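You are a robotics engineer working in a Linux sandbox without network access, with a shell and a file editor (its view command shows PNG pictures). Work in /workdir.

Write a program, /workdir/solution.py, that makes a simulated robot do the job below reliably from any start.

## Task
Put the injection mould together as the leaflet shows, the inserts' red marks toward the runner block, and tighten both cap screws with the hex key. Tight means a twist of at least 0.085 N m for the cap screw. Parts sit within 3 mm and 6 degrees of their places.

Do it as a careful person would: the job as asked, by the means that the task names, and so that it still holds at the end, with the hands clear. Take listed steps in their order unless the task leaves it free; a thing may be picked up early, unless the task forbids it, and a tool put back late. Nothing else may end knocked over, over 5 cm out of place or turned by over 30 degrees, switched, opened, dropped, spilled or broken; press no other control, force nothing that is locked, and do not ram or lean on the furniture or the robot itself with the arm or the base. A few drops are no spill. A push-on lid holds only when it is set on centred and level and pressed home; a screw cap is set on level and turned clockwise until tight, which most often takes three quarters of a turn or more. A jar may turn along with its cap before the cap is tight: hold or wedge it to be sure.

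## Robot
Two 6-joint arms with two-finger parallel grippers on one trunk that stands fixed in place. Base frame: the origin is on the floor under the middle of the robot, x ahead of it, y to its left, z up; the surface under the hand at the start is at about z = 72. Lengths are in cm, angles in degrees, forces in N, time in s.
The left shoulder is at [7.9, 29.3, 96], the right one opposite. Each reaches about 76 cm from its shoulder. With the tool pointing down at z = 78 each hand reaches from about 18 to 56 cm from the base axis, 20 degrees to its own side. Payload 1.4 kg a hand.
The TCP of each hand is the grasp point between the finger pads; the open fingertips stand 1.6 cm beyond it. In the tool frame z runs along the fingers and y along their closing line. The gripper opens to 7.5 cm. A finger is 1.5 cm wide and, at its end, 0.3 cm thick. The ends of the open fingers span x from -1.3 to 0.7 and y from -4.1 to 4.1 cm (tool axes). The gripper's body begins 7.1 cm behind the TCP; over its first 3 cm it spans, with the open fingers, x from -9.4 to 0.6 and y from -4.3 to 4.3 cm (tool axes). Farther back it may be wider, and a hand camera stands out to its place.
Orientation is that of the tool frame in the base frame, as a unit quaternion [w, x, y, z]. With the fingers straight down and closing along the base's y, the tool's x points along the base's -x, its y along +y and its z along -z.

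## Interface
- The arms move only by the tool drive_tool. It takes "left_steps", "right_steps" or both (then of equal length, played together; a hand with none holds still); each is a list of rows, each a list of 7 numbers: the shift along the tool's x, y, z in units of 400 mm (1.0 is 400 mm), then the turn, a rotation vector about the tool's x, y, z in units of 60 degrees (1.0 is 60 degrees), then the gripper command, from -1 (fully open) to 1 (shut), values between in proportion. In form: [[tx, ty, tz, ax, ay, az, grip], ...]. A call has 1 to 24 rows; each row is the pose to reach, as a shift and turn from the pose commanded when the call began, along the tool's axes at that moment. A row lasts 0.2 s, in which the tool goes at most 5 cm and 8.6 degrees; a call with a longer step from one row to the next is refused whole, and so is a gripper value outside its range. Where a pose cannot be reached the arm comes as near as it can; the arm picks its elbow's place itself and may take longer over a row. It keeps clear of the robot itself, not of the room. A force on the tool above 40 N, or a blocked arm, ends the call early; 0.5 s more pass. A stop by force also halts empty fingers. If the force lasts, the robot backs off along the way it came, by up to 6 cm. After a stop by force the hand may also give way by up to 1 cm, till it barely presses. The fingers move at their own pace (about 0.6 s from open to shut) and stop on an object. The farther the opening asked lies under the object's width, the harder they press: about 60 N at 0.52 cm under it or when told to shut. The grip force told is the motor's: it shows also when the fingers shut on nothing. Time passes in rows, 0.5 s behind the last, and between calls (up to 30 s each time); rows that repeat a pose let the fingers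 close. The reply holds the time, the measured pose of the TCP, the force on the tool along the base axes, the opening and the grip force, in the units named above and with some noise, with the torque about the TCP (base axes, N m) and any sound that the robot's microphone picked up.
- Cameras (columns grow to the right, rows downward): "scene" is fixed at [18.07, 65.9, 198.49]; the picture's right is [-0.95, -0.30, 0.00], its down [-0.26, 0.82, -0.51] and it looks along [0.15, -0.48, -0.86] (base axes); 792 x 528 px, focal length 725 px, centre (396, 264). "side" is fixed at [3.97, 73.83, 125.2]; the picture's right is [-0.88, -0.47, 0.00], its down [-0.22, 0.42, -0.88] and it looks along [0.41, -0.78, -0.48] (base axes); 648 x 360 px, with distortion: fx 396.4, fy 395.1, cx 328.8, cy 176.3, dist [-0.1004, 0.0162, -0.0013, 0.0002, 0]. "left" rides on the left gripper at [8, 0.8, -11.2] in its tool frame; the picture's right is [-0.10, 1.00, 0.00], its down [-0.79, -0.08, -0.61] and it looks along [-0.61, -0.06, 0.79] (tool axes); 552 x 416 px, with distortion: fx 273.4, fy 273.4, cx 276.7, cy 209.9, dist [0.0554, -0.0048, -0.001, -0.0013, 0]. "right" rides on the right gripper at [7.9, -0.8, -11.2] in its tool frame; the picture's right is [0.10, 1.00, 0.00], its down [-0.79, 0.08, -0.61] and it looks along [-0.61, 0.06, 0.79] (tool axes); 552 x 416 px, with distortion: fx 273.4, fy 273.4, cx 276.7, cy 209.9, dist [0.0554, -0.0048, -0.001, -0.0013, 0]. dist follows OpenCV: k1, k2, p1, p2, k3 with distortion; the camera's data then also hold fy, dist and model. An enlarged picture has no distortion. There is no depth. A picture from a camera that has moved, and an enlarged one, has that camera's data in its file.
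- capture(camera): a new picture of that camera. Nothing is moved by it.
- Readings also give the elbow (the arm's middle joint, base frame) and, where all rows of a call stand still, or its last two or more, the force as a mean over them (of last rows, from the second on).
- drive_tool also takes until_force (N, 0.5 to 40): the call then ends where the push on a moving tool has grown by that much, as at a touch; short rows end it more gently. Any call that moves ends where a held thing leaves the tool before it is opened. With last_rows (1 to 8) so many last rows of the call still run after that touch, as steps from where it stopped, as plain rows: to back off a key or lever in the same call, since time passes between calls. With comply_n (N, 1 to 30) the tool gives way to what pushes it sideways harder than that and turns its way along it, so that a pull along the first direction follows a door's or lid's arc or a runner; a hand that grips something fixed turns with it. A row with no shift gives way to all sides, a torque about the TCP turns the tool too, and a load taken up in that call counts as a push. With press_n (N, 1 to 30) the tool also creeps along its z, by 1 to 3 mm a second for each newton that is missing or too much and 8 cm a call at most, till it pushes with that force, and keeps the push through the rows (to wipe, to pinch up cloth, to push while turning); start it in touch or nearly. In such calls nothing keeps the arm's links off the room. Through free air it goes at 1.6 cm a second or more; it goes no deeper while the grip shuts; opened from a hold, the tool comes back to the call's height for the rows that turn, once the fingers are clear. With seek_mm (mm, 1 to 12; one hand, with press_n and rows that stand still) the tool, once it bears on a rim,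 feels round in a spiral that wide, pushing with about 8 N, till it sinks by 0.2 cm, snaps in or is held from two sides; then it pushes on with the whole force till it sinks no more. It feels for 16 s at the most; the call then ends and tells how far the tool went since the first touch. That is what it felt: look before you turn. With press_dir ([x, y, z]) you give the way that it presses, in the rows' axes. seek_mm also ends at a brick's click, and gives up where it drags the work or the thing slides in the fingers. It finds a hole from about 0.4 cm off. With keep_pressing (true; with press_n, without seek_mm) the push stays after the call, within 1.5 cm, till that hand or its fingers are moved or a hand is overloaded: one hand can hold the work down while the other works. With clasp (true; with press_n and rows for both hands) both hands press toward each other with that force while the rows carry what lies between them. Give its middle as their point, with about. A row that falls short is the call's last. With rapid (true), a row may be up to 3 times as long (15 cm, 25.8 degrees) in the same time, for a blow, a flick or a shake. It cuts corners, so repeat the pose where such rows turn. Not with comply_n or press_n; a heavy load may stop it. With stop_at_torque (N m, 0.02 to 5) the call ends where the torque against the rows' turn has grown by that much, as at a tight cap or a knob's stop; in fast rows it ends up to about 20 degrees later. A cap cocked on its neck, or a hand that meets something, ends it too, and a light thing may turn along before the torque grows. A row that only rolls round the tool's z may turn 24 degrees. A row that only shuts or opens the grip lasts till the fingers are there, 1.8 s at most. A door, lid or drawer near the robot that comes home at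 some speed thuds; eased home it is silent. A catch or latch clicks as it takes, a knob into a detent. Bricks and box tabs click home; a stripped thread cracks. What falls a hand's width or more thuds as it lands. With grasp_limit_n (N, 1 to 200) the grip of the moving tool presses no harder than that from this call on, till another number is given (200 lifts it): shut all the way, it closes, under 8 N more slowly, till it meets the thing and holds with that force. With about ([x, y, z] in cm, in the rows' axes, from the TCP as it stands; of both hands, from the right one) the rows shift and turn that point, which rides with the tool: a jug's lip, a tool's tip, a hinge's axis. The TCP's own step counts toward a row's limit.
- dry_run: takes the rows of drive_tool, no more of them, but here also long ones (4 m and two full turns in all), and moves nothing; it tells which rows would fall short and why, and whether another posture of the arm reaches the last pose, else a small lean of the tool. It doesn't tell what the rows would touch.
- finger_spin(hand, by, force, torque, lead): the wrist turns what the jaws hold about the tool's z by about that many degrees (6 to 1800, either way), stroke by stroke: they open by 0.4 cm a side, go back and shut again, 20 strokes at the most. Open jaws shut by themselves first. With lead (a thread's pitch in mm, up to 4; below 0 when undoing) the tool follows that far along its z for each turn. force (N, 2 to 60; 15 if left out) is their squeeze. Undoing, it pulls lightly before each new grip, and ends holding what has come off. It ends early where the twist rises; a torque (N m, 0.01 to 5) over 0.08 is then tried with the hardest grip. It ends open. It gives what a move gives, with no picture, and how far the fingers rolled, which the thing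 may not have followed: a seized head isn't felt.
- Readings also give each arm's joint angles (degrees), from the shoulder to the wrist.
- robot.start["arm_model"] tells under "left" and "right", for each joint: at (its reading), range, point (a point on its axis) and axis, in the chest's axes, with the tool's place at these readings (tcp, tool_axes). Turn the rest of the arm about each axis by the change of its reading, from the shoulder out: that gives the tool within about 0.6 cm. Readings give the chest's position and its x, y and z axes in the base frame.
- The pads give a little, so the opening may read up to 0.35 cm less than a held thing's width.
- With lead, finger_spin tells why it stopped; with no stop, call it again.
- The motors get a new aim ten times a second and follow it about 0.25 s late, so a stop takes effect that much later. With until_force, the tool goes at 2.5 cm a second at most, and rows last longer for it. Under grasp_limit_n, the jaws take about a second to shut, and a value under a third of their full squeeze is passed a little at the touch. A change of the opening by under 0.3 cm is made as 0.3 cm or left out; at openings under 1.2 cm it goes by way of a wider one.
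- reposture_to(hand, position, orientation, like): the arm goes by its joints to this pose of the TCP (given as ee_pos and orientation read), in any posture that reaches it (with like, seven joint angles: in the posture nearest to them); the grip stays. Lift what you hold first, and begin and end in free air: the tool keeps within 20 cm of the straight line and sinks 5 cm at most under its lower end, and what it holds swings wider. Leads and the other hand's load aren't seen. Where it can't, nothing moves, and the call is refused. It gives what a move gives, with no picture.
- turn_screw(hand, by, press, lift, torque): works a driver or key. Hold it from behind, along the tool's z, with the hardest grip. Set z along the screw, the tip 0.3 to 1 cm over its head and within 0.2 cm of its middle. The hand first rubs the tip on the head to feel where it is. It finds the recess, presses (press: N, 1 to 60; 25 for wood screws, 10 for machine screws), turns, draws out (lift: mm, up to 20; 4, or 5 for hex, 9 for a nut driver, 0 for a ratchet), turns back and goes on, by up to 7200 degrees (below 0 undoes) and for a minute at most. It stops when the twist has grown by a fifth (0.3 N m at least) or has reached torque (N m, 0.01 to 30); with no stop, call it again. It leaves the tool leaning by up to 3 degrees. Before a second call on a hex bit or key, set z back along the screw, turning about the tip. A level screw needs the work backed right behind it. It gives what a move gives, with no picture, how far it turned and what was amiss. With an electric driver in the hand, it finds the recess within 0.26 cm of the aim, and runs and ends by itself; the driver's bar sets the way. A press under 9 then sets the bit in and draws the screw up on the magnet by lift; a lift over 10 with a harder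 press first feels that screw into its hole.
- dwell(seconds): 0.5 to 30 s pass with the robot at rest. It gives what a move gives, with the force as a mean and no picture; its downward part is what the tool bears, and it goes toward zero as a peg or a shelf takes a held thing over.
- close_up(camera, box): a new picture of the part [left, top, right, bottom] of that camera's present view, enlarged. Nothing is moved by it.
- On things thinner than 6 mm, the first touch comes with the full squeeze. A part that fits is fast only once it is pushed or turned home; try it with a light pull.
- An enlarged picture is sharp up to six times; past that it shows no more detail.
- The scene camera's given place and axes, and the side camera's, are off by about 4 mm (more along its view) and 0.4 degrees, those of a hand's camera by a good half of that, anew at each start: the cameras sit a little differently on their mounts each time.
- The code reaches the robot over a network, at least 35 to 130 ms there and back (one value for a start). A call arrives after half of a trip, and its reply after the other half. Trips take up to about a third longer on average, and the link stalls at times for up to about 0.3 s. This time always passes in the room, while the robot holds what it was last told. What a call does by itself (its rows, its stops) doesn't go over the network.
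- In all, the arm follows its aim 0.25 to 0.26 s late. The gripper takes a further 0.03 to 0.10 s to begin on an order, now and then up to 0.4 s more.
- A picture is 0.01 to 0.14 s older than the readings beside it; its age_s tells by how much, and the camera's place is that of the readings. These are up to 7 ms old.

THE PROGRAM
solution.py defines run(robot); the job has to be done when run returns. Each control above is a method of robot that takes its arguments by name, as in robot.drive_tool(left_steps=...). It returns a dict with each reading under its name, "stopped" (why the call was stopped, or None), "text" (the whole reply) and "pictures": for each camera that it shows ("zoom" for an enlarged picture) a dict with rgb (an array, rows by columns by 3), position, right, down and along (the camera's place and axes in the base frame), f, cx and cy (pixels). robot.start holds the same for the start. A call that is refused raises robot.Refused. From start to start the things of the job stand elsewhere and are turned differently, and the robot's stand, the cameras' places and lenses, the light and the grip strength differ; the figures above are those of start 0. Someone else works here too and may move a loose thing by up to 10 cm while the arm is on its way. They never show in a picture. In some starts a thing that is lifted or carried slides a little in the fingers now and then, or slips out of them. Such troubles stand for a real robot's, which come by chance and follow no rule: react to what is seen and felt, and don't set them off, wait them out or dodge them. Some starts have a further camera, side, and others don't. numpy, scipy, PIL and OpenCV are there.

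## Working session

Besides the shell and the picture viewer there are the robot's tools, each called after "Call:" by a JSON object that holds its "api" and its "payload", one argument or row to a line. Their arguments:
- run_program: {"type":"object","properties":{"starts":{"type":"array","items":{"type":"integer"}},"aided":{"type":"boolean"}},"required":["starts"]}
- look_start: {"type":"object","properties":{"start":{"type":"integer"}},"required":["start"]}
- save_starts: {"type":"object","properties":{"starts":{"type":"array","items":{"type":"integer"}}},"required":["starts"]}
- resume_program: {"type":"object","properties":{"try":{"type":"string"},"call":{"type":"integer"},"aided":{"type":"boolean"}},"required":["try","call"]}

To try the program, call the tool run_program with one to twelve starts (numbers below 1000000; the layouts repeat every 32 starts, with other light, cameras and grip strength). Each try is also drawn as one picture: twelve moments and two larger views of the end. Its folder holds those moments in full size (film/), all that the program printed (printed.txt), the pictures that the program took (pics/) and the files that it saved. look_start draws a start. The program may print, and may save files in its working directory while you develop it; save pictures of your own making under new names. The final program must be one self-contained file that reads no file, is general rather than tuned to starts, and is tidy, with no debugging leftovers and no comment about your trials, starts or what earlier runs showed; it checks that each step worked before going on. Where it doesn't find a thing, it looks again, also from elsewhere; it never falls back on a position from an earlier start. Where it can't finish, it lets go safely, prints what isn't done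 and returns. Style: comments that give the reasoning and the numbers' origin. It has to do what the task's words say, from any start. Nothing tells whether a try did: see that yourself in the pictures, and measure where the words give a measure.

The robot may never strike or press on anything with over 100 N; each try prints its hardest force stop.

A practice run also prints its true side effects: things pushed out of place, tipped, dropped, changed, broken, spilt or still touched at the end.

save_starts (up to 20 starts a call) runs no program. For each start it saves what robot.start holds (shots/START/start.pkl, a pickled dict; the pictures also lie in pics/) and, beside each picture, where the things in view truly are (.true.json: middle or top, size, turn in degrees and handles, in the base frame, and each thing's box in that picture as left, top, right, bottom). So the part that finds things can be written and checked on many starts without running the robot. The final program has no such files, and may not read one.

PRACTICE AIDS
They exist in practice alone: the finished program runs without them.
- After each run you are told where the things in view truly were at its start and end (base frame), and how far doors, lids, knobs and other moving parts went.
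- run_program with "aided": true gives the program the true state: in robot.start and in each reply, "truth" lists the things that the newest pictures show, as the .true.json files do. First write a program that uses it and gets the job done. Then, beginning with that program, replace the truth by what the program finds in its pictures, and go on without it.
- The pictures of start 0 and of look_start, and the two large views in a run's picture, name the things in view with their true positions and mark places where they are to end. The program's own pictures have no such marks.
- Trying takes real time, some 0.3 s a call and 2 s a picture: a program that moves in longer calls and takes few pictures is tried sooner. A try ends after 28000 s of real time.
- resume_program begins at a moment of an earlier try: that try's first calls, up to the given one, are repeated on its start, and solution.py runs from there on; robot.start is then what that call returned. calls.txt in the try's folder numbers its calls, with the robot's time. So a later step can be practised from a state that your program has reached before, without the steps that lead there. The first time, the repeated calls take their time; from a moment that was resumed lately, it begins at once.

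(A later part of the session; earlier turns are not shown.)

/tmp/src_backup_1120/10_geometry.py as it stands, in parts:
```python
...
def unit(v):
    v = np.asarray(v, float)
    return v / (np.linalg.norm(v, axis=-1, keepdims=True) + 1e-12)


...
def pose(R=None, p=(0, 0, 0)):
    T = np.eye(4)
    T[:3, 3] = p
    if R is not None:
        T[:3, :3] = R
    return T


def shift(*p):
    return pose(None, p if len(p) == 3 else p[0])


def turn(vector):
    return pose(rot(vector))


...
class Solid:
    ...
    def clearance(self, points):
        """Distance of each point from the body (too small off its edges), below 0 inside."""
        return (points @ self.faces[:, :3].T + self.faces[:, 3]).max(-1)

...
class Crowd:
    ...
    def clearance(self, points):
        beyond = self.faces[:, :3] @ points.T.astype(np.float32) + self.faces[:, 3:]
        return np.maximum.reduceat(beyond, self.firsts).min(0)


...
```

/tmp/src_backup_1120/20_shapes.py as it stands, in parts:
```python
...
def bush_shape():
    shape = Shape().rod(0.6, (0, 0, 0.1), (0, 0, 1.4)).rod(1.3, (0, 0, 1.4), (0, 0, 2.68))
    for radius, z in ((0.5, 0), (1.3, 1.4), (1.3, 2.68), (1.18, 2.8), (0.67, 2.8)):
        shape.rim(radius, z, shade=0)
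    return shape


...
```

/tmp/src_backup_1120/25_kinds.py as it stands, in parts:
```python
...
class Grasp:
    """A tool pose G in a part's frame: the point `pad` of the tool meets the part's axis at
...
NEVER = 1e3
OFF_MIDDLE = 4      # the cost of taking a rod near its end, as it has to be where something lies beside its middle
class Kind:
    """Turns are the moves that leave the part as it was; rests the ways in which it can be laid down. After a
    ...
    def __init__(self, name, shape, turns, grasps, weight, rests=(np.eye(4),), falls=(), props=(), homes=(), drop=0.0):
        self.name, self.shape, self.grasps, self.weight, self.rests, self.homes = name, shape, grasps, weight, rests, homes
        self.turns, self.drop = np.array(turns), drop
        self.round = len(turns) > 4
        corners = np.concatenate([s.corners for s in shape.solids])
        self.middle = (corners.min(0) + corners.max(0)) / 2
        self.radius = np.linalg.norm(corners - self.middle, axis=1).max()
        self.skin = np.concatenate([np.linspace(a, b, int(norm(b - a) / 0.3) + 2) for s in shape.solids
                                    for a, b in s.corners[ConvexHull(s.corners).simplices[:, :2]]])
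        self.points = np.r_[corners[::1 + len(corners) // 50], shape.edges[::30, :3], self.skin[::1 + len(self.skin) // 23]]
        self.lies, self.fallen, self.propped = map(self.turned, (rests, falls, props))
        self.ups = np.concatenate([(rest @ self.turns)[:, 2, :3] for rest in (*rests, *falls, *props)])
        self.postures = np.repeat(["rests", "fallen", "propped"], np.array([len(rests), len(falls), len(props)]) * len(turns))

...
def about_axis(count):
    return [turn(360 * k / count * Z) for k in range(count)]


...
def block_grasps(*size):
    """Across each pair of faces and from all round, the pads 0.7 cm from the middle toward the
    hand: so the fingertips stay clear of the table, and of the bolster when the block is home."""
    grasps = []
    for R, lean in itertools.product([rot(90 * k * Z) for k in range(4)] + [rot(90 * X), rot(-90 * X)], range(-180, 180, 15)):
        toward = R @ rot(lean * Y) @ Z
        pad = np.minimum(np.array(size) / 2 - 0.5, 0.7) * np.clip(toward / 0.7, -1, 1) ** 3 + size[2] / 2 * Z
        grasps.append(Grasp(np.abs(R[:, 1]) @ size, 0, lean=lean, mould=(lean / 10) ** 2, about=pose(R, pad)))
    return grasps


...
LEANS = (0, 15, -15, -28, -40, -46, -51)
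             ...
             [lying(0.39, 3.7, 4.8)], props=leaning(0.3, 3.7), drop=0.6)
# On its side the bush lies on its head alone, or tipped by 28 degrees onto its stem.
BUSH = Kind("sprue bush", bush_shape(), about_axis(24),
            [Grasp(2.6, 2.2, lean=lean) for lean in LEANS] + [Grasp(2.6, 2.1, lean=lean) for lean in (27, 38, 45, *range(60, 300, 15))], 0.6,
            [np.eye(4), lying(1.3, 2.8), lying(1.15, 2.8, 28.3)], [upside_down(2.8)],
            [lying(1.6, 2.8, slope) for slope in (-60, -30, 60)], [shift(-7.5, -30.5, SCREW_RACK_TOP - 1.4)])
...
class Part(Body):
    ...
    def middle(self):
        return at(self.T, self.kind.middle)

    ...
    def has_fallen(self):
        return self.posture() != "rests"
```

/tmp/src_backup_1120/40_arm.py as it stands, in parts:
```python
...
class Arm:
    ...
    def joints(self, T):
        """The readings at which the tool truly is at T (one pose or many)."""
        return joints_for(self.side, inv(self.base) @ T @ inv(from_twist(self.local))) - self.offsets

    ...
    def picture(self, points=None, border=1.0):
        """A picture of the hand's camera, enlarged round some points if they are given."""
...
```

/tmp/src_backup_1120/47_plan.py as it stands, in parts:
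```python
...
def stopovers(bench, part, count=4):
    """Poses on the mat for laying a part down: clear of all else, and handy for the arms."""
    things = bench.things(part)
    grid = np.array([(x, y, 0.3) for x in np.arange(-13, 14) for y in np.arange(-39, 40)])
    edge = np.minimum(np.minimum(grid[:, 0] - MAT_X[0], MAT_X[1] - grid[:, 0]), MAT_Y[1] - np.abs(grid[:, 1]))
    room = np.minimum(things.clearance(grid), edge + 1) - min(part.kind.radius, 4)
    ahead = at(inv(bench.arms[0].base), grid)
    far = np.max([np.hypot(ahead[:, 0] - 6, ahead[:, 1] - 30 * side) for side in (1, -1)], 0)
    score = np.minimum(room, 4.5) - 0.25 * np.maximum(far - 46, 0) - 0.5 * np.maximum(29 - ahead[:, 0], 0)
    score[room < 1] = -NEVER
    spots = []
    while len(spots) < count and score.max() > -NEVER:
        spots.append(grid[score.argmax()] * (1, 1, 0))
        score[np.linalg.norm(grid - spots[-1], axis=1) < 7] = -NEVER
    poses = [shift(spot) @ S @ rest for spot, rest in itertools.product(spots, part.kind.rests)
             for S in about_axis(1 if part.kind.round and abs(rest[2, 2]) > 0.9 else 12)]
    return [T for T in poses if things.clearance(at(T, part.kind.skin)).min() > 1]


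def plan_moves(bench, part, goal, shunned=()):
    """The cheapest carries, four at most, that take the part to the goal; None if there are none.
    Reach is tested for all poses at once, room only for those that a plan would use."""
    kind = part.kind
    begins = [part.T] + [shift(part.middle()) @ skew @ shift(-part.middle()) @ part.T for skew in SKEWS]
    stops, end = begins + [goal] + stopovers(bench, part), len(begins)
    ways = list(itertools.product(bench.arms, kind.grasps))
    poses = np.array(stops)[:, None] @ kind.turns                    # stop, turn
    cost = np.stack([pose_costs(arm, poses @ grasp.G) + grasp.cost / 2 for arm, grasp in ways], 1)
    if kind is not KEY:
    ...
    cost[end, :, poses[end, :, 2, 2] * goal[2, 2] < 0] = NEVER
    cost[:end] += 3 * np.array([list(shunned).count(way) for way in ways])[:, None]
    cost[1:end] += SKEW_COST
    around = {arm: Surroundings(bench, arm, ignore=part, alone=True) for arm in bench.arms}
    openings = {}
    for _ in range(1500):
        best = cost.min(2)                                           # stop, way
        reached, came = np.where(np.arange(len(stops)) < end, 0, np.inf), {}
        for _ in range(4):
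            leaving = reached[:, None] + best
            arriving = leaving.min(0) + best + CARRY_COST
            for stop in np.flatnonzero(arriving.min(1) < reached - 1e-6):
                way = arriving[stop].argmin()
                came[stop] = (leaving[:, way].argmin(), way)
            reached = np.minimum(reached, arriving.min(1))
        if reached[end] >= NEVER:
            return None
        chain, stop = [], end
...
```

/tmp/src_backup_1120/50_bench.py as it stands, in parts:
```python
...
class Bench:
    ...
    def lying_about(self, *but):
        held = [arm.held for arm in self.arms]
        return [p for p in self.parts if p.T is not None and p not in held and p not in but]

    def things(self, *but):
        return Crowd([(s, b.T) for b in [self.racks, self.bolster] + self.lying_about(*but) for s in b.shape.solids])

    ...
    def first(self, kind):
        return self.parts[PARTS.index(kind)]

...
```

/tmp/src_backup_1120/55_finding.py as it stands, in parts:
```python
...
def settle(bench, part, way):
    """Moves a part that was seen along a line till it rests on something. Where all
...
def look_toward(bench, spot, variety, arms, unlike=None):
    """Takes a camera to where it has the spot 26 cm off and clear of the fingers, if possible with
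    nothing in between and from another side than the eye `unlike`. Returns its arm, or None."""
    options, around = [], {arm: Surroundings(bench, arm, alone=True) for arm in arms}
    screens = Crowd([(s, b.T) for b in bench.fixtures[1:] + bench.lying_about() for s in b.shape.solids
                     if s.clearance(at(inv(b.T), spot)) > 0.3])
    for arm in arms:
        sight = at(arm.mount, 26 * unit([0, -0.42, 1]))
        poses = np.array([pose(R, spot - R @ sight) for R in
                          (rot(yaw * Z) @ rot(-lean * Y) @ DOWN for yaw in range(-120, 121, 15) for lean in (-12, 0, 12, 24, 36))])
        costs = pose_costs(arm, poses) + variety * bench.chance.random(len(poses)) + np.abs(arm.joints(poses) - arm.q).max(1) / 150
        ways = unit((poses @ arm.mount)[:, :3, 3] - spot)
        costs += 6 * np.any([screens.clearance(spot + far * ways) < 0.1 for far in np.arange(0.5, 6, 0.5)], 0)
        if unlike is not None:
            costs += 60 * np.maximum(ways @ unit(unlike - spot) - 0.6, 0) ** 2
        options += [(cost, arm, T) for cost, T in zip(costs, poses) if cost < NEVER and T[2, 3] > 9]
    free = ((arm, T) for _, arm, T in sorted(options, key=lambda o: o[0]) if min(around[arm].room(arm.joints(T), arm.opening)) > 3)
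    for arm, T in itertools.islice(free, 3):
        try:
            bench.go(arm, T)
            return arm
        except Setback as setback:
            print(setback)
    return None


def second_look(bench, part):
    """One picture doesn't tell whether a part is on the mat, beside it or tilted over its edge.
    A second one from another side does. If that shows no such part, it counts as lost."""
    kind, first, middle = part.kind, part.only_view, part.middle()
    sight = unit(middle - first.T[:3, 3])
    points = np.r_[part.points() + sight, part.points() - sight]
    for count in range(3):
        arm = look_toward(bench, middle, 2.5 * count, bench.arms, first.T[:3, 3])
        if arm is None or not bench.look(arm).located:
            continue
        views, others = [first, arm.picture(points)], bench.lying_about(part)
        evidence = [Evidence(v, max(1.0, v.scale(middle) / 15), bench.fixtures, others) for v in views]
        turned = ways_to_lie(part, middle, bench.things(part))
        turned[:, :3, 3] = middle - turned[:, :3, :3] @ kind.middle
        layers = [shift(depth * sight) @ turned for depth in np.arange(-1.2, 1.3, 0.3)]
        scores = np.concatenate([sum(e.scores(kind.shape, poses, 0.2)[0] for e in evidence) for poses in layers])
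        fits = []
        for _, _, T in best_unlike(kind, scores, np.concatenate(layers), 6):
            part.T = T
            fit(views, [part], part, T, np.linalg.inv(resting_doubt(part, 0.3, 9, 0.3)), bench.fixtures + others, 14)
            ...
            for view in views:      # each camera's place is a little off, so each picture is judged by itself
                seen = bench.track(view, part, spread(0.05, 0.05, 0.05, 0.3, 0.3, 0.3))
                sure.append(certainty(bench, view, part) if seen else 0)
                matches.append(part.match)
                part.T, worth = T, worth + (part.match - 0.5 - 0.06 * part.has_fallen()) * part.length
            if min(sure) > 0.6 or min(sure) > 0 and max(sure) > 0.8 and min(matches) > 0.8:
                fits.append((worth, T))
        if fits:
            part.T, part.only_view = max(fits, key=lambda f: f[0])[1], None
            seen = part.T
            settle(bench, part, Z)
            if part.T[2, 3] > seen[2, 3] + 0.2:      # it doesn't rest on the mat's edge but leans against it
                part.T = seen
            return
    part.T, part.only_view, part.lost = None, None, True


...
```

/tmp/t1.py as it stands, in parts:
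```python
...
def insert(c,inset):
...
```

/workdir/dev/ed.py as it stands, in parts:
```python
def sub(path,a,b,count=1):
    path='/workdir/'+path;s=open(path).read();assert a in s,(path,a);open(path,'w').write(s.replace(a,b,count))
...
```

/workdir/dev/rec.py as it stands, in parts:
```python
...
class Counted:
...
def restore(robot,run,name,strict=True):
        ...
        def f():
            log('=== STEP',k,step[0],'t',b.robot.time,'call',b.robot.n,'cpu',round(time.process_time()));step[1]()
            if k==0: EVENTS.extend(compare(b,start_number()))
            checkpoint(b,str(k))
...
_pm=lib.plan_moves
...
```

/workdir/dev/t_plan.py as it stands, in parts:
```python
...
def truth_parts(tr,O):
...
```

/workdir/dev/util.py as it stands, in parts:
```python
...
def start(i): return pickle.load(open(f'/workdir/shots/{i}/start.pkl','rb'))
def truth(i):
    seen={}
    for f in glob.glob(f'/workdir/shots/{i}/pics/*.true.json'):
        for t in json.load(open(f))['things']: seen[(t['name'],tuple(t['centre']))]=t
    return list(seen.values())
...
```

```bash
cd /workdir; sed -n 1,140p src/40_arm.py; ./p - <<'E'
import sys;sys.path.insert(0,'/workdir/dev')
from lib import *
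for j in start(0)['arm_model']['right']['joints'] if 'joints' in start(0)['arm_model']['right'] else [start(0)['arm_model']['right']]: print(j)
E
```

```text
# ---------------------------------------------------------------- one arm

# The chain of robot.start["arm_model"] in closed form. Joints: 0 turns the shoulder,
# 1 and 2 lift upper arm and forearm, 3 and 4 pitch and yaw the wrist, 5 rolls the hand.
UPPER_ARM, FOREARM, FOREARM_RISE, WRIST_DROP = 26.4, 24.5, 6.0, 7.4
TCP_FROM_WRIST = pose(DOWN, (-4.4, 0, -16.63))
JOINT_AXES = (2, 1, 1, 1, 0, 2)
LOWEST = np.array([-120, -60, 19, -86, -86, -116.0])    # the elbow is straight at 14
HIGHEST = np.array([120, 110, 170, 86, 86, 116.0])

# Measured joint by joint. Friction keeps a sliding joint so many degrees behind its aim, and
# more for each N m that it bears; a load that the motors don't know of bends it by SOFTNESS.
FRICTION, FRICTION_PER_LOAD = np.array([0.5, 0.63, 1.1, 1.5, 1.15, 1.05]), np.array([0, 0.15, 0, 0.34, 0.85, 0])
SOFTNESS = np.array([0.7, 0.7, 0.55, 4.4, 3.5, 5.7])
ARM_WEIGHTS = [(2, (8, 0, 4), 10), (3, (2, 0, -4), 4), (6, (-3, 0, -12), 9)]     # link, place on it, N
# A joint at rest is moved finely by a jerk of one row: it goes JERK_GAIN of what that exceeds JERK_FLOOR by.
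JERK_FLOOR = np.array([[0.7, 3.0, 1.4, 1.8, 1.35, 1.3], [0.7, 2.2, 1.4, 1.55, 1.35, 1.3]])    # backward, forward
JERK_GAIN = np.array([0.3, 0.35, 0.5, 0.35, 0.3, 0.35])
ROW_UNITS = np.array([40, 40, 40, 60, 60, 60.0])
# What the arm's fitted errors leave unexplained (cm, degrees), and the way over which it changes.
LOCAL_ERROR, LOCAL_RANGE = np.array([0.12] * 3 + [0.25] * 3), 25.0


def links(side, q):
    """The frames of the six links and of the tool, in the base frame."""
    offsets = [(6, 30 * side, 96), (2, 0, 0), (0, 0, UPPER_ARM), (FOREARM, 0, FOREARM_RISE), (0, 0, -WRIST_DROP), (0, 0, 0)]
    frames = [np.eye(4)]
    for axis, angle, offset in zip(JOINT_AXES, q - (0, 0, 90, 90, 0, 0), offsets):
        frames.append(frames[-1] @ pose(rot(angle * np.eye(3)[axis]), offset))
    return frames[1:] + [frames[-1] @ TCP_FROM_WRIST]


def joints_for(side, T):
    """The joint angles, elbow up, for tool poses in the base frame. Out of reach, the elbow is at its limit."""
    wrist = T @ inv(TCP_FROM_WRIST)
    R, (x, y, z) = wrist[..., :3, :3], np.moveaxis(wrist[..., :3, 3] - (6, 30 * side, 96), -1, 0)
    swivel = np.arctan2(y, x)
    c, s = np.cos(swivel)[..., None], np.sin(swivel)[..., None]
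    ahead, across = c * R[..., 0, :] + s * R[..., 1, :], c * R[..., 1, :] - s * R[..., 0, :]
    pitch = np.arctan2(ahead[..., 2], R[..., 2, 2])
    x, z = np.hypot(x, y) - 2 + WRIST_DROP * np.sin(pitch), z + WRIST_DROP * np.cos(pitch)
    forearm = np.hypot(FOREARM, FOREARM_RISE)
    c = (x * x + z * z - UPPER_ARM ** 2 - forearm ** 2) / (2 * UPPER_ARM * forearm)
    straight = np.arctan2(FOREARM_RISE, FOREARM)
    bend = np.clip(np.arccos(np.clip(c, -1, 1)), LOWEST[2] * RAD - straight, HIGHEST[2] * RAD - straight)
    lift = np.arctan2(x, z) - np.arctan2(forearm * np.sin(bend), UPPER_ARM + forearm * c)
    elbow = bend + straight
    return np.stack([swivel, lift, elbow, pitch + np.pi - lift - elbow, np.arcsin(np.clip(-across[..., 2], -1, 1)),
                     np.arctan2(across[..., 0], across[..., 1])], -1) / RAD


def leeway(q):
    """Degrees to the nearest joint's limit, below 0 where a pose is out of reach."""
    return np.minimum(q - LOWEST, HIGHEST - q).min(-1) - 0.01


def slopes(function, size):
    """How each of a function's arguments twists the pose that it returns."""
    back = inv(function(np.zeros(size)))
    return np.array([twist(back @ function(step)) / 0.01 for step in 0.01 * np.eye(size)]).T


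class Arm:
    """Drives one arm, and keeps track of where its tool truly is in the station's frame.

    The motors' readings are some degrees off. A Kalman filter, fed by the hand's camera,
    holds the robot's place at the station, an offset for each joint, and a local remainder.
    """

    def __init__(self, robot, name):
        self.robot, self.name, self.side = robot, name, 1 if name == "left" else -1
        self.parked = np.array([25.0 * self.side, -5, 115, 65, 0, 0])     # drawn in at its own side, 15 cm over the table
        self.read(robot.start)
        self.lens = robot.start["pictures"][name]
        self.mount = inv(self.flange(self.q)) @ given_pose(self.lens)
        self.base, self.offsets, self.local = np.eye(4), np.zeros(6), np.zeros(6)
        self.doubt = np.diag(np.r_[2, 2, 0.4, 0.6, 0.6, 1.5, 1, 1.5, 2, 3, 3, 3.5, LOCAL_ERROR] ** 2)
        self.seen_at, self.unrest = self.q, 0.0             # play and flex change at every move
        self.located = False
        self.aim, self.grip = None, -1.0
        self.floor = JERK_FLOOR.copy()                      # learnt in use
        self.held, self.held_width, self.slipped = None, 0.0, False
        self.grasp = self.gripped = None                    # the held part's pose in the tool's frame, now and at first

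    # ---- where the arm is

    def read(self, reply):
        self.reply = reply
        angles, side = reply[self.name + "_joint angles"], self.side
        q = np.array([-side * angles[0], angles[1], angles[3], angles[4], side * (angles[5] - 90), side * angles[6]])
        # The angles come in tenths of a degree; the TCP's reading is finer.
        T = self.flange(q)
        J = T[:3, :3] @ slopes(lambda d: self.flange(q + d), 6)[:3]
        gap = np.array(reply[self.name + "_ee_pos"]) - T[:3, 3]
        self.q = q + J.T @ np.linalg.solve(J @ J.T + 0.15 * np.eye(3), gap)
        self.opening = reply[self.name + "_opening"]

    def flange(self, q):
        """The tool's pose as the robot reckons it."""
        return links(self.side, q)[-1]

    def tool(self, q=None, change=np.zeros(18)):
        """The tool's true pose, now or at other readings."""
        q = self.q if q is None else q
        shoulder = shift(6, 30 * self.side, 96)
        base = self.base @ shoulder @ from_twist(change[:6]) @ inv(shoulder)
        return base @ self.flange(q + self.offsets + change[6:12]) @ from_twist(self.local + change[12:])

    def joints(self, T):
        """The readings at which the tool truly is at T (one pose or many)."""
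        return joints_for(self.side, inv(self.base) @ T @ inv(from_twist(self.local))) - self.offsets

    def camera(self):
        return self.tool() @ self.mount

    def camera_doubt(self):
        """The covariance of the camera's pose, and how the filter's state moves that pose."""
        moved = twist(inv(self.flange(self.seen_at)) @ self.flange(self.q))
        fade = np.exp(-(norm(moved[:3]) + 0.25 * norm(moved[3:])) / LOCAL_RANGE - self.unrest)
        self.seen_at, self.unrest = self.q, 0.01
        self.local = self.local * fade
        scale = np.r_[np.ones(12), np.full(6, fade)]
        self.doubt = self.doubt * np.outer(scale, scale)
        self.doubt[12:, 12:] += np.diag(LOCAL_ERROR ** 2) * (1 - fade ** 2)
        H = slopes(lambda change: self.tool(change=change) @ self.mount, 18)
        return H @ self.doubt @ H.T, H

    def correct(self, seen, information, covariance, H):
        """Takes in a camera pose that was fitted with this covariance as its tie."""
        gain = self.doubt @ H.T @ np.linalg.inv(covariance)
        change = gain @ twist(inv(self.camera()) @ seen)
        after = np.linalg.inv(np.linalg.inv(covariance) + information / 2)
        self.doubt = self.doubt - gain @ (covariance - after) @ gain.T
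        shoulder = shift(6, 30 * self.side, 96)
        self.base = self.base @ shoulder @ from_twist(change[:6]) @ inv(shoulder)
        self.offsets, self.located = self.offsets + change[6:12], True
        self.local = twist(inv(self.base @ self.flange(self.q + self.offsets)) @ seen @ inv(self.mount))

    # ---- driving

{'at': [42.79, 13.86, 0.0, 81.34, 83.77, 88.93, 41.6], 'range': [[-148.0, 173.0], [-88.0, 118.0], [0.0, 0.0], [2.0, 175.0], [-88.0, 88.0], [2.0, 178.0], [-118.0, 118.0]], 'point': [[6.0, -30.0, -4.09], [7.47, -28.64, 0.0], [7.47, -28.64, 0.0], [12.11, -24.34, 25.63], [30.41, -7.4, 29.39], [33.41, -4.63, 22.06], [30.51, -7.22, 18.46]], 'axis': [[0.0, 0.0, 1.0], [-0.6793, 0.7338, 0.0], [0.0, 0.0, 0.0], [-0.6793, 0.7338, 0.0], [-0.6793, 0.7338, 0.0], [-0.7337, -0.6792, -0.018], [0.0005, 0.026, -0.9997]], 'slides': [False, False, False, False, False, False, False], 'tcp': [26.12, -6.97, 5.36], 'tool_axes': [[-0.9998, -0.0209, -0.001], [-0.0209, 0.9994, 0.026], [0.0005, 0.026, -0.9997]]}
```

```bash
cd /workdir; cat > /tmp/an7.py <<'E'
import sys;sys.path.insert(0,'/workdir/dev')
import rec,pickle,time
from lib import *
import lib
class R: start=dict(start(0)); Refused=Exception
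b=rec.restore(R(),'047_start65','17')
p=b.first(RING);arm=b.arms[1]
sh=at(arm.base,(6,-30,96));print(sh,arm.offsets)
u=unit((np.array([12.68,-53.3,0])-sh)*(1,1,0))
for back in np.arange(0,7,.5):
    p.T=shift(np.array([12.68,-53.3,-0.8])-back*u)
    m=rec._pm(b,p,STEPS[-1][1],[])
    print(back,None if m is None else (p.kind.grasps.index(m[0].grasp),np.round(arm.joints(m[0].begin@m[0].approach))))
E
./p /tmp/an7.py; sed -n 140,291p src/40_arm.py; grep -n "def ring_shape" -A8 src/20_shapes.py
```

```text
PRINT [-39.52  -5.25  23.31] [-0.02  1.33 -0.5  -1.97 -0.08  2.45]
PRINT 0.0 None
PRINT 0.5 None
PRINT 1.0 (6, array([-42.,  88.,  27.,  16.,  -2.,  -4.]))
PRINT 1.5 (6, array([-42.,  84.,  35.,  12.,  -2.,  -4.]))
PRINT 2.0 (6, array([-45.,  83.,  36.,  13.,  11.,   8.]))
PRINT 2.5 (6, array([-45.,  81.,  41.,  10.,  11.,   8.]))
PRINT 3.0 (6, array([-42.,  77.,  49.,   5.,  -2.,  -4.]))
PRINT 3.5 (6, array([-42.,  76.,  52.,   3.,  -2.,  -4.]))
PRINT 4.0 (5, array([-42.,  78.,  43.,  14.,  -2.,  -4.]))
PRINT 4.5 (5, array([-42.,  76.,  48.,  12.,  -2.,  -4.]))
PRINT 5.0 (5, array([-42.,  75.,  51.,  10.,  -2.,  -4.]))
PRINT 5.5 (5, array([-42.,  73.,  55.,   8.,  -2.,  -4.]))
PRINT 6.0 (5, array([-42.,  72.,  58.,   7.,  -2.,  -4.]))
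PRINT 6.5 (5, array([-42.,  70.,  61.,   5.,  -2.,  -4.]))

    def call(self, control, **arguments):
        try:
            return getattr(self.robot, control)(**arguments)
        except self.robot.Refused as refusal:
            raise Setback(f"the robot refused {control}: {refusal}") from None

    def relax(self):
        """Sets the aim to where the arm stands. Rows count from the aim, so it has to be known, and the robot
        changes it without a word where it keeps clear of itself. After a stop, it is about there already."""
        aim, self.unrest = self.q - self.sag(self.q), self.unrest + 1
        T = self.flange(aim)
        x, y, z, w = Rotation.from_matrix(T[:3, :3]).as_quat().tolist()
        try:
            self.read(self.call("reposture_to", hand=self.name, position=T[:3, 3].tolist(), orientation=[w, x, y, z],
                                like=self.reply[self.name + "_joint angles"]))
            self.aim = aim
        except Setback:
            self.aim = self.q if self.aim is None else self.aim

    def loads(self, q):
        """The torques (N m) that the arm's own weight, and what it holds, put on the joints."""
        frames = links(self.side, q + self.offsets)

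        def torques(link, place, weight):
            point = at(frames[link], place)
            return np.array([-weight * np.cross(F[:3, axis], point - F[:3, 3])[2] / 100 * (joint <= link)
                             for joint, (F, axis) in enumerate(zip(frames, JOINT_AXES))])
        held = torques(6, at(self.grasp, self.held.kind.middle), self.held.kind.weight) if self.held else 0
        return sum(torques(*w) for w in ARM_WEIGHTS), held

    def friction(self):
        return FRICTION + FRICTION_PER_LOAD * np.abs(sum(self.loads(self.q)))

    def sag(self, q):
        """How far the joints give: the motors carry all but a twentieth of the arm, and nothing of its load."""
        own, held = self.loads(q)
        return SOFTNESS * (own / 20 + held)

    def drive(self, aims, **options):
        """Plays joint aims, a row each, or more where a step is too long. False if it was stopped or fell short."""
        if self.aim is None:
            self.relax()
        limit = (3 if options.get("rapid") else 1) * np.array([4.7, 8.2])
        rows = [self.aim]
        self.unrest += 0.15 if options.get("rapid") else 0.6
        for aim in aims:
            aim = np.clip(aim - self.sag(aim), LOWEST - 1.5, HIGHEST + 1.5)
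            step = twist(inv(self.flange(rows[-1])) @ self.flange(aim))
            parts = int(max(norm(step[:3]) / limit[0], norm(step[3:]) / limit[1])) + 1
            rows += list(np.linspace(rows[-1], aim, parts + 1)[1:])
        for k in range(1, len(rows), 24):
            back = inv(self.flange(self.aim))
            steps = [[*(twist(back @ self.flange(q)) / ROW_UNITS).tolist(), self.grip] for q in rows[k:k + 24]]
            self.aim = None
            self.read(self.call("drive_tool", **{self.name + "_steps": steps}, **options))
            if not self.reply["stopped"] and "out of reach" not in self.reply["text"]:
                self.aim = rows[k:k + 24][-1]
            if self.held is not None and self.opening < self.held_width - 0.25:
                part, self.held = self.held, None
                part.T = self.tool() @ self.grasp
                raise Setback(f"the {part.kind.name} has slipped out of the fingers")
            if self.aim is None:
                return False
        return True

    def follow(self, path, **options):
        """Goes along a path of joint angles, each joint's aim ahead by its friction."""
        path = np.array([self.q] + list(path))
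        way = np.sign(np.diff(path, axis=0)) * (np.abs(path - path[0]).max(0) > 0.1)
        aims = path[1:] + way * self.friction()
        return self.drive([*aims, aims[-1], path[-1]], **options)

    def arrive(self, path, within):
        """Follows a path, and makes sure that the hand is no more than so many cm short of its end."""
        begin, end = self.tool()[:3, 3], self.tool(path[-1])[:3, 3]
        if not self.follow(path) and self.reply["stopped"]:
            raise Setback(f"the {self.name} arm was stopped: {self.reply['stopped']}")
        short = end - self.tool()[:3, 3]
        if norm(short) > 0.6:
            self.relax()
        if short @ unit(end - begin) > within or norm(short) > 2.8:
            raise Setback(f"the {self.name} arm is caught on something")

    def line(self, T, step):
        """Joint angles along the straight line to T, a step (cm) apart."""
        begin = self.tool()
        change = twist(inv(begin) @ T)
        n = int(max(norm(change[:3]), norm(change[3:]) / 4) / step) + 1
        poses = np.array([begin @ from_twist(change * k / n) for k in range(1, n + 1)])
        return np.clip(self.joints(poses), LOWEST, HIGHEST)

    def jerk(self, change):
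        """Moves the joints by about so much, and learns from how far they went."""
        before, way = self.q, np.sign(change) * (np.abs(change) > 0.015)
        floor = ((change > 0).astype(int), range(6))
        wanted = np.minimum(np.abs(change), 0.5)
        self.drive([before + way * (self.floor[floor] + wanted / JERK_GAIN), before + way * wanted], rapid=True)
        went = (self.q - before) * way
        short = (wanted - went) / JERK_GAIN + 0.15 * (went < 0.02)
        self.floor[floor] += 0.35 * np.clip(short, -0.7, 0.7) * np.abs(way)
        self.floor += 0.03 * (JERK_FLOOR - self.floor)

    def sweep(self, point):
        """How each joint moves a point of the tool (cm a degree), and turns the tool about the upright."""
        T = self.tool()
        J = slopes(lambda d: self.tool(self.q + d) @ shift(point), 6)
        return np.r_[T[:3, :3] @ J[:3], [T[2, :3] @ J[3:]]]

    def miss(self, T, point):
        """How far a point of the tool is from its place at T, and how far the tool is turned."""
        now = self.tool()
        return np.r_[at(T, point) - at(now, point), rotvec(T[:3, :3] @ now[:3, :3].T)[2]]

    def nudge(self, miss, sweep, within):
        """One jerk of the wrist against a miss (two ways and a turn), unless that is within the tolerance."""
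        tolerance = np.array(within)[[0, 0, 1]]
        miss, J = miss / tolerance, sweep[:, 3:] / tolerance[:, None]
        if max(norm(miss[:2]), abs(miss[2])) < 1:
            return False
        change = np.linalg.solve(J.T @ J + weights(2, 2, 2), J.T @ miss)
        self.jerk(np.r_[0, 0, 0, change * (np.abs(change) * np.linalg.norm(J, axis=0) > 0.35)])
        return True

    def set_grip(self, opening, **options):
        """The gripper may begin half a second late, so this waits till the fingers are there or stand still."""
        self.grip = float(np.clip(1 - opening / 3.75, -1, 1))
        self.drive([self.q], **options)
        for _ in range(3):
            before = self.opening
            if abs(before - opening) > 0.2:
                self.drive([self.q])
            if abs(self.opening - before) < 0.05:
                break

    # ---- looking

    def picture(self, points=None, border=1.0):
        """A picture of the hand's camera, enlarged round some points if they are given."""
        if points is None:
            picture = self.call("capture", camera=self.name)["pictures"][self.name]
        else:
            whole = View(self.lens, self.camera())
            uv, size = whole.project(points), np.array([whole.width, whole.height])
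            extent = uv.max(0) - uv.min(0) + 2 * border * whole.scale(np.mean(points, 0))
            half = size / 2 * np.clip((extent / size).max(), 1 / 6, 1)
            middle = np.clip((uv.max(0) + uv.min(0)) / 2, half, size - half)
            corners = np.r_[middle - half, middle + half].round().astype(int).tolist()
            picture = self.call("close_up", camera=self.name, box=corners)["pictures"]["zoom"]
        view = View(picture, self.camera())
        view.hiders = [Body(hand_shape(round(self.opening, 1)), inv(self.mount), margin=0.12)]
        return view
123:def ring_shape():
124-    shape = Shape(black=True).rod(2.4, (0, 0, 0), (0, 0, 1.1), solid=False)
125-    for radius, z in itertools.product((2.4, -1.33), (0, 1.1)):
126-        shape.rim(radius, z, shade=0)
127-    inner, outer = circle(1.36), circle(2.4)
128-    for k in range(12):
129-        wedge = np.r_[inner[[k - 1, k]], outer[[k - 1, k]]]
130-        shape.solids.append(Solid(np.r_[wedge, wedge + 1.1 * Z]))
131-    return shape
```

```bash
cd /workdir; cat > dev/t_cover.py <<'E'
# dev: share of fallen poses for which there is a plan
import sys;sys.path.insert(0,'/workdir/dev')
import rec,pickle,time,collections
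from lib import *
import lib
class R: start=dict(start(0)); Refused=Exception
names=sys.argv[1].split(',');N=int(sys.argv[2])
CP={'RUNNER':(1,1),'INSERT':(2,2),'CORE':(4,4),'BRASS':(0,0),'PILLAR':(8,8),'PLATE':(12,12),'SCREW':(13,13),'BUSH':(16,15),'RING':(17,16)}
rng=np.random.default_rng(1)
for nm in names:
    kind=getattr(lib,nm);cp,st=CP[nm];res=collections.defaultdict(list);bad=[];t0=time.time()
    for n in range(N):
        run=['047_start%d'%s for s in (89,87,76,81,64,66,67,69,70,73)][n%10]
        b=rec.restore(R(),run,str(cp));p=[q for q in b.parts if q.kind is kind and not q.fitted][0]
        origin=p.middle()*(1,1,0);p.T=None;things=b.things()
        rests=list(kind.rests)+[T for T in kind.fallen[::max(1,len(kind.fallen)//2)]][:3] if nm in('RUNNER','BUSH') else list(kind.rests)+list(kind.fallen[::max(1,len(kind.fallen)//3)])
        for _ in range(200):
            k=rng.integers(len(rests));spot=origin*rng.random()**.6+np.r_[rng.normal(0,4,2),0]
            if kind.round and abs(rests[k][2,2])>.9 and nm in('CORE','BRASS','PILLAR'): continue
            T=shift(spot)@turn(rng.random()*360*Z)@rests[k];p.T=T;lib.settle(b,p,Z)
            if -19<spot[0]<22 and at(p.T,kind.skin)[:,2].min()<.05 and things.clearance(at(p.T,kind.skin)).min()>0.05: break
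        m=rec._pm(b,p,STEPS[st][1],[]);res[int(k)].append(0 if m is None else len(m))
        if m is None: bad.append((run[-2:],int(k),np.round(p.middle(),1).tolist(),round(float(things.clearance(at(p.T,kind.skin)).min()),1)))
    print(nm,'fails',len(bad),'of',N,{k:''.join(map(str,v)) for k,v in sorted(res.items())},round(time.time()-t0),'s');print(bad[:14])
E
./p dev/t_cover.py RUNNER 50 & ./p dev/t_cover.py INSERT 50; wait
```

```text
PRINT INSERT fails 0 of 50 {0: '22121112', 1: '2333332332333', 2: '333333332', 3: '33', 4: '442343243242', 5: '332233'} 26 s
PRINT []
PRINT RUNNER fails 23 of 50 {0: '1111221', 1: '00320203000', 2: '0004004000', 3: '2220303220032', 4: '220002430'} 82 s
PRINT [('89', 2, [-15.3, 31.3, 1.2], 9.3), ('87', 2, [-9.9, 4.0, 1.2], 3.7), ('66', 1, [15.8, 15.3, 1.1], 5.9), ('69', 2, [11.9, 17.3, 1.2], 3.1), ('89', 2, [-11.9, 34.2, 1.2], 11.2), ('87', 2, [-7.9, 2.2, 1.2], 1.1), ('76', 4, [-12.2, 39.4, 2.1], 4.0), ('66', 2, [8.8, 8.4, 1.2], 1.9), ('67', 3, [8.4, 1.0, 2.1], 2.6), ('70', 1, [15.1, 23.2, 1.1], 2.0), ('87', 3, [-16.1, 2.6, 2.1], 10.0), ('76', 2, [-3.0, 22.8, 1.2], 2.0), ('64', 4, [7.8, 16.3, 2.1], 3.6), ('67', 4, [6.3, 6.7, 2.1], 0.3)]
```

```bash
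cd /workdir; ./p - <<'E'
import sys;sys.path.insert(0,'/workdir/dev')
from ed import *
sub('/workdir/src/25_kinds.py','''    hand: so the fingertips stay clear of the table, and of the bolster when the block is home."""
    grasps = []
    for R, lean in itertools.product([rot(90 * k * Z) for k in range(4)] + [rot(90 * X), rot(-90 * X)], range(-180, 180, 15)):
''','''    hand: so the fingertips stay clear of the table, and of the bolster when the block is home.
    Low over the table the hand can lean 37 degrees one way and 53 the other, which just turns a block over."""
    grasps, leans = [], [quarter + lean for quarter in range(-180, 180, 90) for lean in (0, 15, 30, 37, 45, 53, 60, 75)]
    for R, lean in itertools.product([rot(90 * k * Z) for k in range(4)] + [rot(90 * X), rot(-90 * X)], leans):
''')
E
./p dev/t_cover.py RUNNER 50 & ./p dev/t_cover.py INSERT,RING,PLATE 40; wait
```

```text
PRINT INSERT fails 0 of 40 {0: '221211', 1: '23333323323', 2: '3333333', 3: '3', 4: '4423432432', 5: '33223'} 21 s
PRINT []
PRINT RING fails 0 of 40 {0: '1111111111111111111121111111111111111111'} 23 s
PRINT []
PRINT PLATE fails 1 of 40 {0: '1111111102111111111211111111221111111112'} 9 s
PRINT [('70', 0, [14.2, -24.2, 0.7], 0.3)]
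PRINT RUNNER fails 23 of 50 {0: '1111221', 1: '00320203000', 2: '0004004000', 3: '2220303220032', 4: '220002430'} 96 s
PRINT [('89', 2, [-15.3, 31.3, 1.2], 9.3), ('87', 2, [-9.9, 4.0, 1.2], 3.7), ('66', 1, [15.8, 15.3, 1.1], 5.9), ('69', 2, [11.9, 17.3, 1.2], 3.1), ('89', 2, [-11.9, 34.2, 1.2], 11.2), ('87', 2, [-7.9, 2.2, 1.2], 1.1), ('76', 4, [-12.2, 39.4, 2.1], 4.0), ('66', 2, [8.8, 8.4, 1.2], 1.9), ('67', 3, [8.4, 1.0, 2.1], 2.6), ('70', 1, [15.1, 23.2, 1.1], 2.0), ('87', 3, [-16.1, 2.6, 2.1], 10.0), ('76', 2, [-3.0, 22.8, 1.2], 2.0), ('64', 4, [7.8, 16.3, 2.1], 3.6), ('67', 4, [6.3, 6.7, 2.1], 0.3)]Traceback (most recent call last):
  File "<stdin>", line 3, in <module>
  File "/workdir/dev/ed.py", line 2, in sub
    path='/workdir/'+path;s=open(path).read();assert a in s,(path,a);open(path,'w').write(s.replace(a,b,count))
                            ~~~~^^^^^^
FileNotFoundError: [Errno 2] No such file or directory: '/workdir//workdir/src/25_kinds.py'
```

```bash
cd /workdir; ./p - <<'E'
import sys;sys.path.insert(0,'/workdir/dev')
from ed import *
sub('src/25_kinds.py','''    hand: so the fingertips stay clear of the table, and of the bolster when the block is home."""
    grasps = []
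    for R, lean in itertools.product([rot(90 * k * Z) for k in range(4)] + [rot(90 * X), rot(-90 * X)], range(-180, 180, 15)):
''','''    hand: so the fingertips stay clear of the table, and of the bolster when the block is home.
    Low over the table the hand can lean 37 degrees one way and 53 the other, which just turns a block over."""
    grasps, leans = [], [quarter + lean for quarter in range(-180, 180, 90) for lean in (0, 15, 30, 37, 45, 53, 60, 75)]
    for R, lean in itertools.product([rot(90 * k * Z) for k in range(4)] + [rot(90 * X), rot(-90 * X)], leans):
''')
E
./p dev/t_cover.py RUNNER 50 & ./p dev/t_cover.py INSERT,BUSH,SCREW 40; wait
```

```text
PRINT RUNNER fails 1 of 50 {0: '1111221', 1: '33323333333', 2: '3033333333', 3: '2223333223332', 4: '224342333'} 79 s
PRINT [('87', 2, [-9.9, 4.0, 1.2], 3.7)]
PRINT INSERT fails 0 of 40 {0: '221211', 1: '23333322323', 2: '3322323', 3: '3', 4: '3322333332', 5: '22222'} 24 s
PRINT []
PRINT BUSH fails 6 of 40 {0: '111111111111', 1: '322222022222', 2: '22122222', 3: '30300003'} 40 s
PRINT [('81', 1, [-4.2, -26.2, 1.3], 0.6), ('87', 3, [-3.6, -28.6, 1.3], 0.9), ('67', 3, [-3.4, -23.3, 1.3], 1.2), ('87', 3, [-10.8, -29.2, 1.3], 0.4), ('67', 3, [-3.9, -30.5, 1.3], 0.7), ('69', 3, [-0.1, -23.7, 1.3], 0.1)]
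PRINT SCREW fails 0 of 40 {0: '1213211121212121211112222122121223122112'} 21 s
PRINT []
```

```bash
cd /workdir; grep -n "def bush_shape" -A8 src/20_shapes.py; ./p dev/t_cover.py CORE,BRASS 50 & ./p dev/t_cover.py PILLAR 60; wait
```

```text
116:def bush_shape():
117-    shape = Shape().rod(0.6, (0, 0, 0.1), (0, 0, 1.4)).rod(1.3, (0, 0, 1.4), (0, 0, 2.68))
118-    for radius, z in ((0.5, 0), (1.3, 1.4), (1.3, 2.68), (1.18, 2.8), (0.67, 2.8)):
119-        shape.rim(radius, z, shade=0)
120-    return shape
121-
122-
123-def ring_shape():
124-    shape = Shape(black=True).rod(2.4, (0, 0, 0), (0, 0, 1.1), solid=False)
PRINT PILLAR fails 0 of 60 {1: '122222221121111111221112111112111212212221111111221222122121'} 32 s
PRINT []
PRINT CORE fails 0 of 50 {1: '22223233333322232122233332333233323223223123332332'} 45 s
PRINT []
PRINT BRASS fails 1 of 50 {1: '23322223223332223220322222222232223332223222223222'} 45 s
PRINT [('73', 1, [0.2, 24.1, 0.4], 0.1)]
```

```bash
cd /workdir; ./p - <<'E'
import sys;sys.path.insert(0,'/workdir/dev')
from ed import *
sub('src/25_kinds.py','''# On its side the bush lies on its head alone, or tipped by 28 degrees onto its stem.
BUSH = Kind("sprue bush", bush_shape(), about_axis(24),
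            [Grasp(2.6, 2.2, lean=lean) for lean in LEANS] + [Grasp(2.6, 2.1, lean=lean) for lean in (27, 38, 45, *range(60, 300, 15))], 0.6,
''','''# On its side the bush lies on its head alone, or tipped by 28 degrees onto its stem. Where there is
# no room beside the head of a fallen one, it is taken by its stem, or from end to end.
BUSH = Kind("sprue bush", bush_shape(), about_axis(24),
            [Grasp(2.6, 2.2, lean=lean) for lean in LEANS] + [Grasp(2.6, 2.1, lean=lean) for lean in (27, 38, 45, *range(60, 300, 15))]
            + [Grasp(1.2, 0.5, lean=lean, cost=OFF_MIDDLE) for lean in range(135, 226, 15)]
            + [Grasp(2.8, 0, cost=OFF_MIDDLE, mould=NEVER, about=pose(rot(90 * X), 1.4 * Z))], 0.6,
''')
sub('src/25_kinds.py','''        self.turns, self.drop = np.array(turns), drop
''','''        self.turns, self.falls, self.drop = np.array(turns), falls, drop
''')
sub('src/47_plan.py','''    poses = [shift(spot) @ S @ rest for spot, rest in itertools.product(spots, part.kind.rests)
''','''    rests = [*part.kind.rests, *(part.kind.falls if part.has_fallen() else ())]
    poses = [shift(spot) @ S @ rest for spot, rest in itertools.product(spots, rests)
''')
sub('src/47_plan.py','four at most','five at most')
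sub('src/47_plan.py','for _ in range(4):\n            leaving','for _ in range(5):\n            leaving')
E
./p dev/t_cover.py BUSH 80 & ./p dev/t_cover.py RUNNER 50; wait
```

```text
PRINT RUNNER fails 0 of 50 {0: '1111221', 1: '33323333333', 2: '3333343433', 3: '3323333223332', 4: '223332333'} 66 s
PRINT []
PRINT BUSH fails 1 of 80 {0: '11111111111111111111111111', 1: '2232222222222222232222', 2: '211221122122222221', 3: '33334034333443'} 96 s
PRINT [('70', 3, [-10.5, -25.8, 1.3], 0.1)]
```

```bash
cd /workdir; ./p - <<'E'
import sys;sys.path.insert(0,'/workdir/dev')
from ed import *
sub('src/55_finding.py','''    """Takes a camera to where it has the spot 26 cm off and clear of the fingers, if possible with
    nothing in between and from another side than the eye `unlike`. Returns its arm, or None."""''','''    """Takes a camera to where it has the spot clear of the fingers and 26 cm off, or 36 if it can't get so near; if
    possible with nothing in between and from another side than the eye `unlike`. Returns its arm, or None."""''')
sub('src/55_finding.py','''    for arm in arms:
        sight = at(arm.mount, 26 * unit([0, -0.42, 1]))''','''    for arm, (distance, dislike) in itertools.product(arms, ((26, 0), (36, 30))):
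        sight = at(arm.mount, distance * unit([0, -0.42, 1]))''')
sub('src/55_finding.py','''options += [(cost, arm, T) for cost, T in zip(costs, poses) if cost < NEVER''','''options += [(cost + dislike, arm, T) for cost, T in zip(costs, poses) if cost < NEVER''')
sub('src/55_finding.py','''    A second one from another side does. If that shows no such part, it counts as lost."""
    kind, first, middle = part.kind, part.only_view, part.middle()
''','''    A second one from another side does, where one can be had. If that shows no such part, it counts as lost."""
    kind, first, middle, looked = part.kind, part.only_view, part.middle(), False
    part.only_view = None
''')
sub('src/55_finding.py','''        views, others = [first, arm.picture(points)], bench.lying_about(part)
''','''        views, others, looked = [first, arm.picture(points)], bench.lying_about(part), True
''')
sub('src/55_finding.py','''            part.T, part.only_view = max(fits, key=lambda f: f[0])[1], None
            seen = part.T
''','''            part.T = seen = max(fits, key=lambda f: f[0])[1]
''')
sub('src/55_finding.py','''    part.T, part.only_view, part.lost = None, None, True
''','''    if looked:
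        part.T, part.lost = None, True
''')
E
grep -n "def second_look" -A40 src/55_finding.py | cut -c1-150; cat dev/t_plan.py | head -40
cat > dev/t_moved.py <<'E'
# dev: share of moved parts for which there is a plan
import sys;sys.path.insert(0,'/workdir/dev')
import rec,pickle,time,collections
from lib import *
import lib
from t_plan import truth_parts
class R: start=dict(start(0)); Refused=Exception
rng=np.random.default_rng(int(sys.argv[1]));tot=0;bad=[];far=0
for i in range(int(sys.argv[1]),32,2):
    O=np.r_[origin(i)[:2],72.8];b=Bench(R())
    for a in b.arms: a.base=shift(-O);a.q=a.parked
    b.parts=truth_parts(truth(i),O)
    for p in b.parts:
        if p.kind.homes or p.T is None: continue
        T0=p.T;goal=[s[1] for s in STEPS if s[0] is p.kind][0]
        for n in range(12):
            d=rot(rng.random()*360*Z)@X*rng.uniform(5,10);p.T=shift(d)@T0;m=p.middle();tot+=1
            r=min(np.hypot(m[0]+O[0]-7.9,m[1]+O[1]-29.3*s) for s in(1,-1))
            if not(-19<m[0]<20 and -55<m[1]<53): tot-=1;continue
            if r<52 or n>=6: continue
            lib.settle(b,p,Z)
            if b.things(p).clearance(at(p.T,p.kind.skin)).min()<1: continue
            far+=1
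            if rec._pm(b,p,goal,[]) is None: bad.append((i,p.kind.name[:6],round(r),np.round(m[:2]).tolist()))
        p.T=T0
print(tot/2,far,len(bad),bad)
E
timeout 570 ./p dev/t_moved.py 0 & timeout 570 ./p dev/t_moved.py 1; wait
```

```text
318:def second_look(bench, part):
319-    """One picture doesn't tell whether a part is on the mat, beside it or tilted over its edge.
320-    A second one from another side does, where one can be had. If that shows no such part, it counts as lost."""
321-    kind, first, middle, looked = part.kind, part.only_view, part.middle(), False
322-    part.only_view = None
323-    sight = unit(middle - first.T[:3, 3])
324-    points = np.r_[part.points() + sight, part.points() - sight]
325-    for count in range(3):
326-        arm = look_toward(bench, middle, 2.5 * count, bench.arms, first.T[:3, 3])
327-        if arm is None or not bench.look(arm).located:
328-            continue
329-        views, others, looked = [first, arm.picture(points)], bench.lying_about(part), True
330-        evidence = [Evidence(v, max(1.0, v.scale(middle) / 15), bench.fixtures, others) for v in views]
331-        turned = ways_to_lie(part, middle, bench.things(part))
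332-        turned[:, :3, 3] = middle - turned[:, :3, :3] @ kind.middle
333-        layers = [shift(depth * sight) @ turned for depth in np.arange(-1.2, 1.3, 0.3)]
334-        scores = np.concatenate([sum(e.scores(kind.shape, poses, 0.2)[0] for e in evidence) for poses in layers])
335-        fits = []
336-        for _, _, T in best_unlike(kind, scores, np.concatenate(layers), 6):
337-            part.T = T
338-            fit(views, [part], part, T, np.linalg.inv(resting_doubt(part, 0.3, 9, 0.3)), bench.fixtures + others, 14)
339-            T, sure, matches, worth = part.T, [], [], 0
340-            for view in views:      # each camera's place is a little off, so each picture is judged by itself
341-                seen = bench.track(view, part, spread(0.05, 0.05, 0.05, 0.3, 0.3, 0.3))
342-                sure.append(certainty(bench, view, part) if seen else 0)
343-                matches.append(part.match)
344-                part.T, worth = T, worth + (part.match - 0.5 - 0.06 * part.has_fallen()) * part.length
345-            if min(sure) > 0.6 or min(sure) > 0 and max(sure) > 0.8 and min(matches) > 0.8:
346-                fits.append((worth, T))
347-        if fits:
348-            part.T = seen = max(fits, key=lambda f: f[0])[1]
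349-            settle(bench, part, Z)
350-            if part.T[2, 3] > seen[2, 3] + 0.2:      # it doesn't rest on the mat's edge but leans against it
351-                part.T = seen
352-            return
353-    if looked:
354-        part.T, part.lost = None, True
355-
356-
357-def forget_moved(bench, arm, view):
358-    """What falls may knock other loose parts aside, and is overlooked where they are thought to be."""
from lib import *
class R:
    def __init__(s,i): s.start=start(i)
KINDS={k.name:k for k in(BRASS,CORE,PILLAR,RUNNER,INSERT,PLATE,SCREW,BUSH,RING)}
def truth_parts(tr,O):
    out=[]
    for t in tr:
        if t['name'] not in KINDS: continue
        k=KINDS[t['name']];Rm=rot(t['yaw']*Z)
        if k is PLATE: Rm=Rm@rot(90*Z)
        if t['tilt']>45: Rm=Rm@rot(t['tilt']*Y)
        c=np.array(t['centre'])-O
        out.append(Part(k,pose(Rm,c)@shift(-k.middle)))
    return out
def bench_for(i):
    b=Bench(R(i));O=origin(i)+[0,0,72.8]
    for a in b.arms: a.base=shift(-O)
    b.parts=truth_parts(truth(i),O);return b,O
def brief(m): return 'NONE' if m is None else '>'.join(x.arm.name[0]+str(round(angle_between(-Z,(x.begin@x.grasp.G)[:3,2]))) for x in m)
if __name__=='__main__':
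  for i in (map(int,sys.argv[1:]) if sys.argv[1:] else range(32)):
    b,O=bench_for(i);s=f'{i} ';t=time.time()
    for kind,g,_ in STEPS:
        ps=[p for p in b.parts if p.kind is kind and not p.fitted]
        if not ps: continue
        p=ps[0];m=plan_moves(b,p,g)
        if m is None or len(m)>2 or sys.argv[1:]: s+=p.kind.name.split()[0]+':'+brief(m)+(str(p.middle()+O*(1,1,0)) if m is None else '')+' '
        p.T=g;p.fitted=True
    print(s,round(time.time()-t,1),flush=True)
PRINT 818.0 86 6 [(4, 'mould ', 60, [5.0, -53.0]), (20, 'mould ', 56, [20.0, -27.0]), (22, 'mould ', 58, [14.0, -44.0]), (22, 'mould ', 57, [14.0, -44.0]), (30, 'mould ', 56, [19.0, -6.0]), (30, 'mould ', 57, [20.0, -7.0])]
PRINT 790.0 118 4 [(7, 'mould ', 56, [15.0, -46.0]), (7, 'mould ', 56, [17.0, -39.0]), (21, 'mould ', 58, [16.0, -27.0]), (21, 'mould ', 57, [12.0, -38.0])]
```

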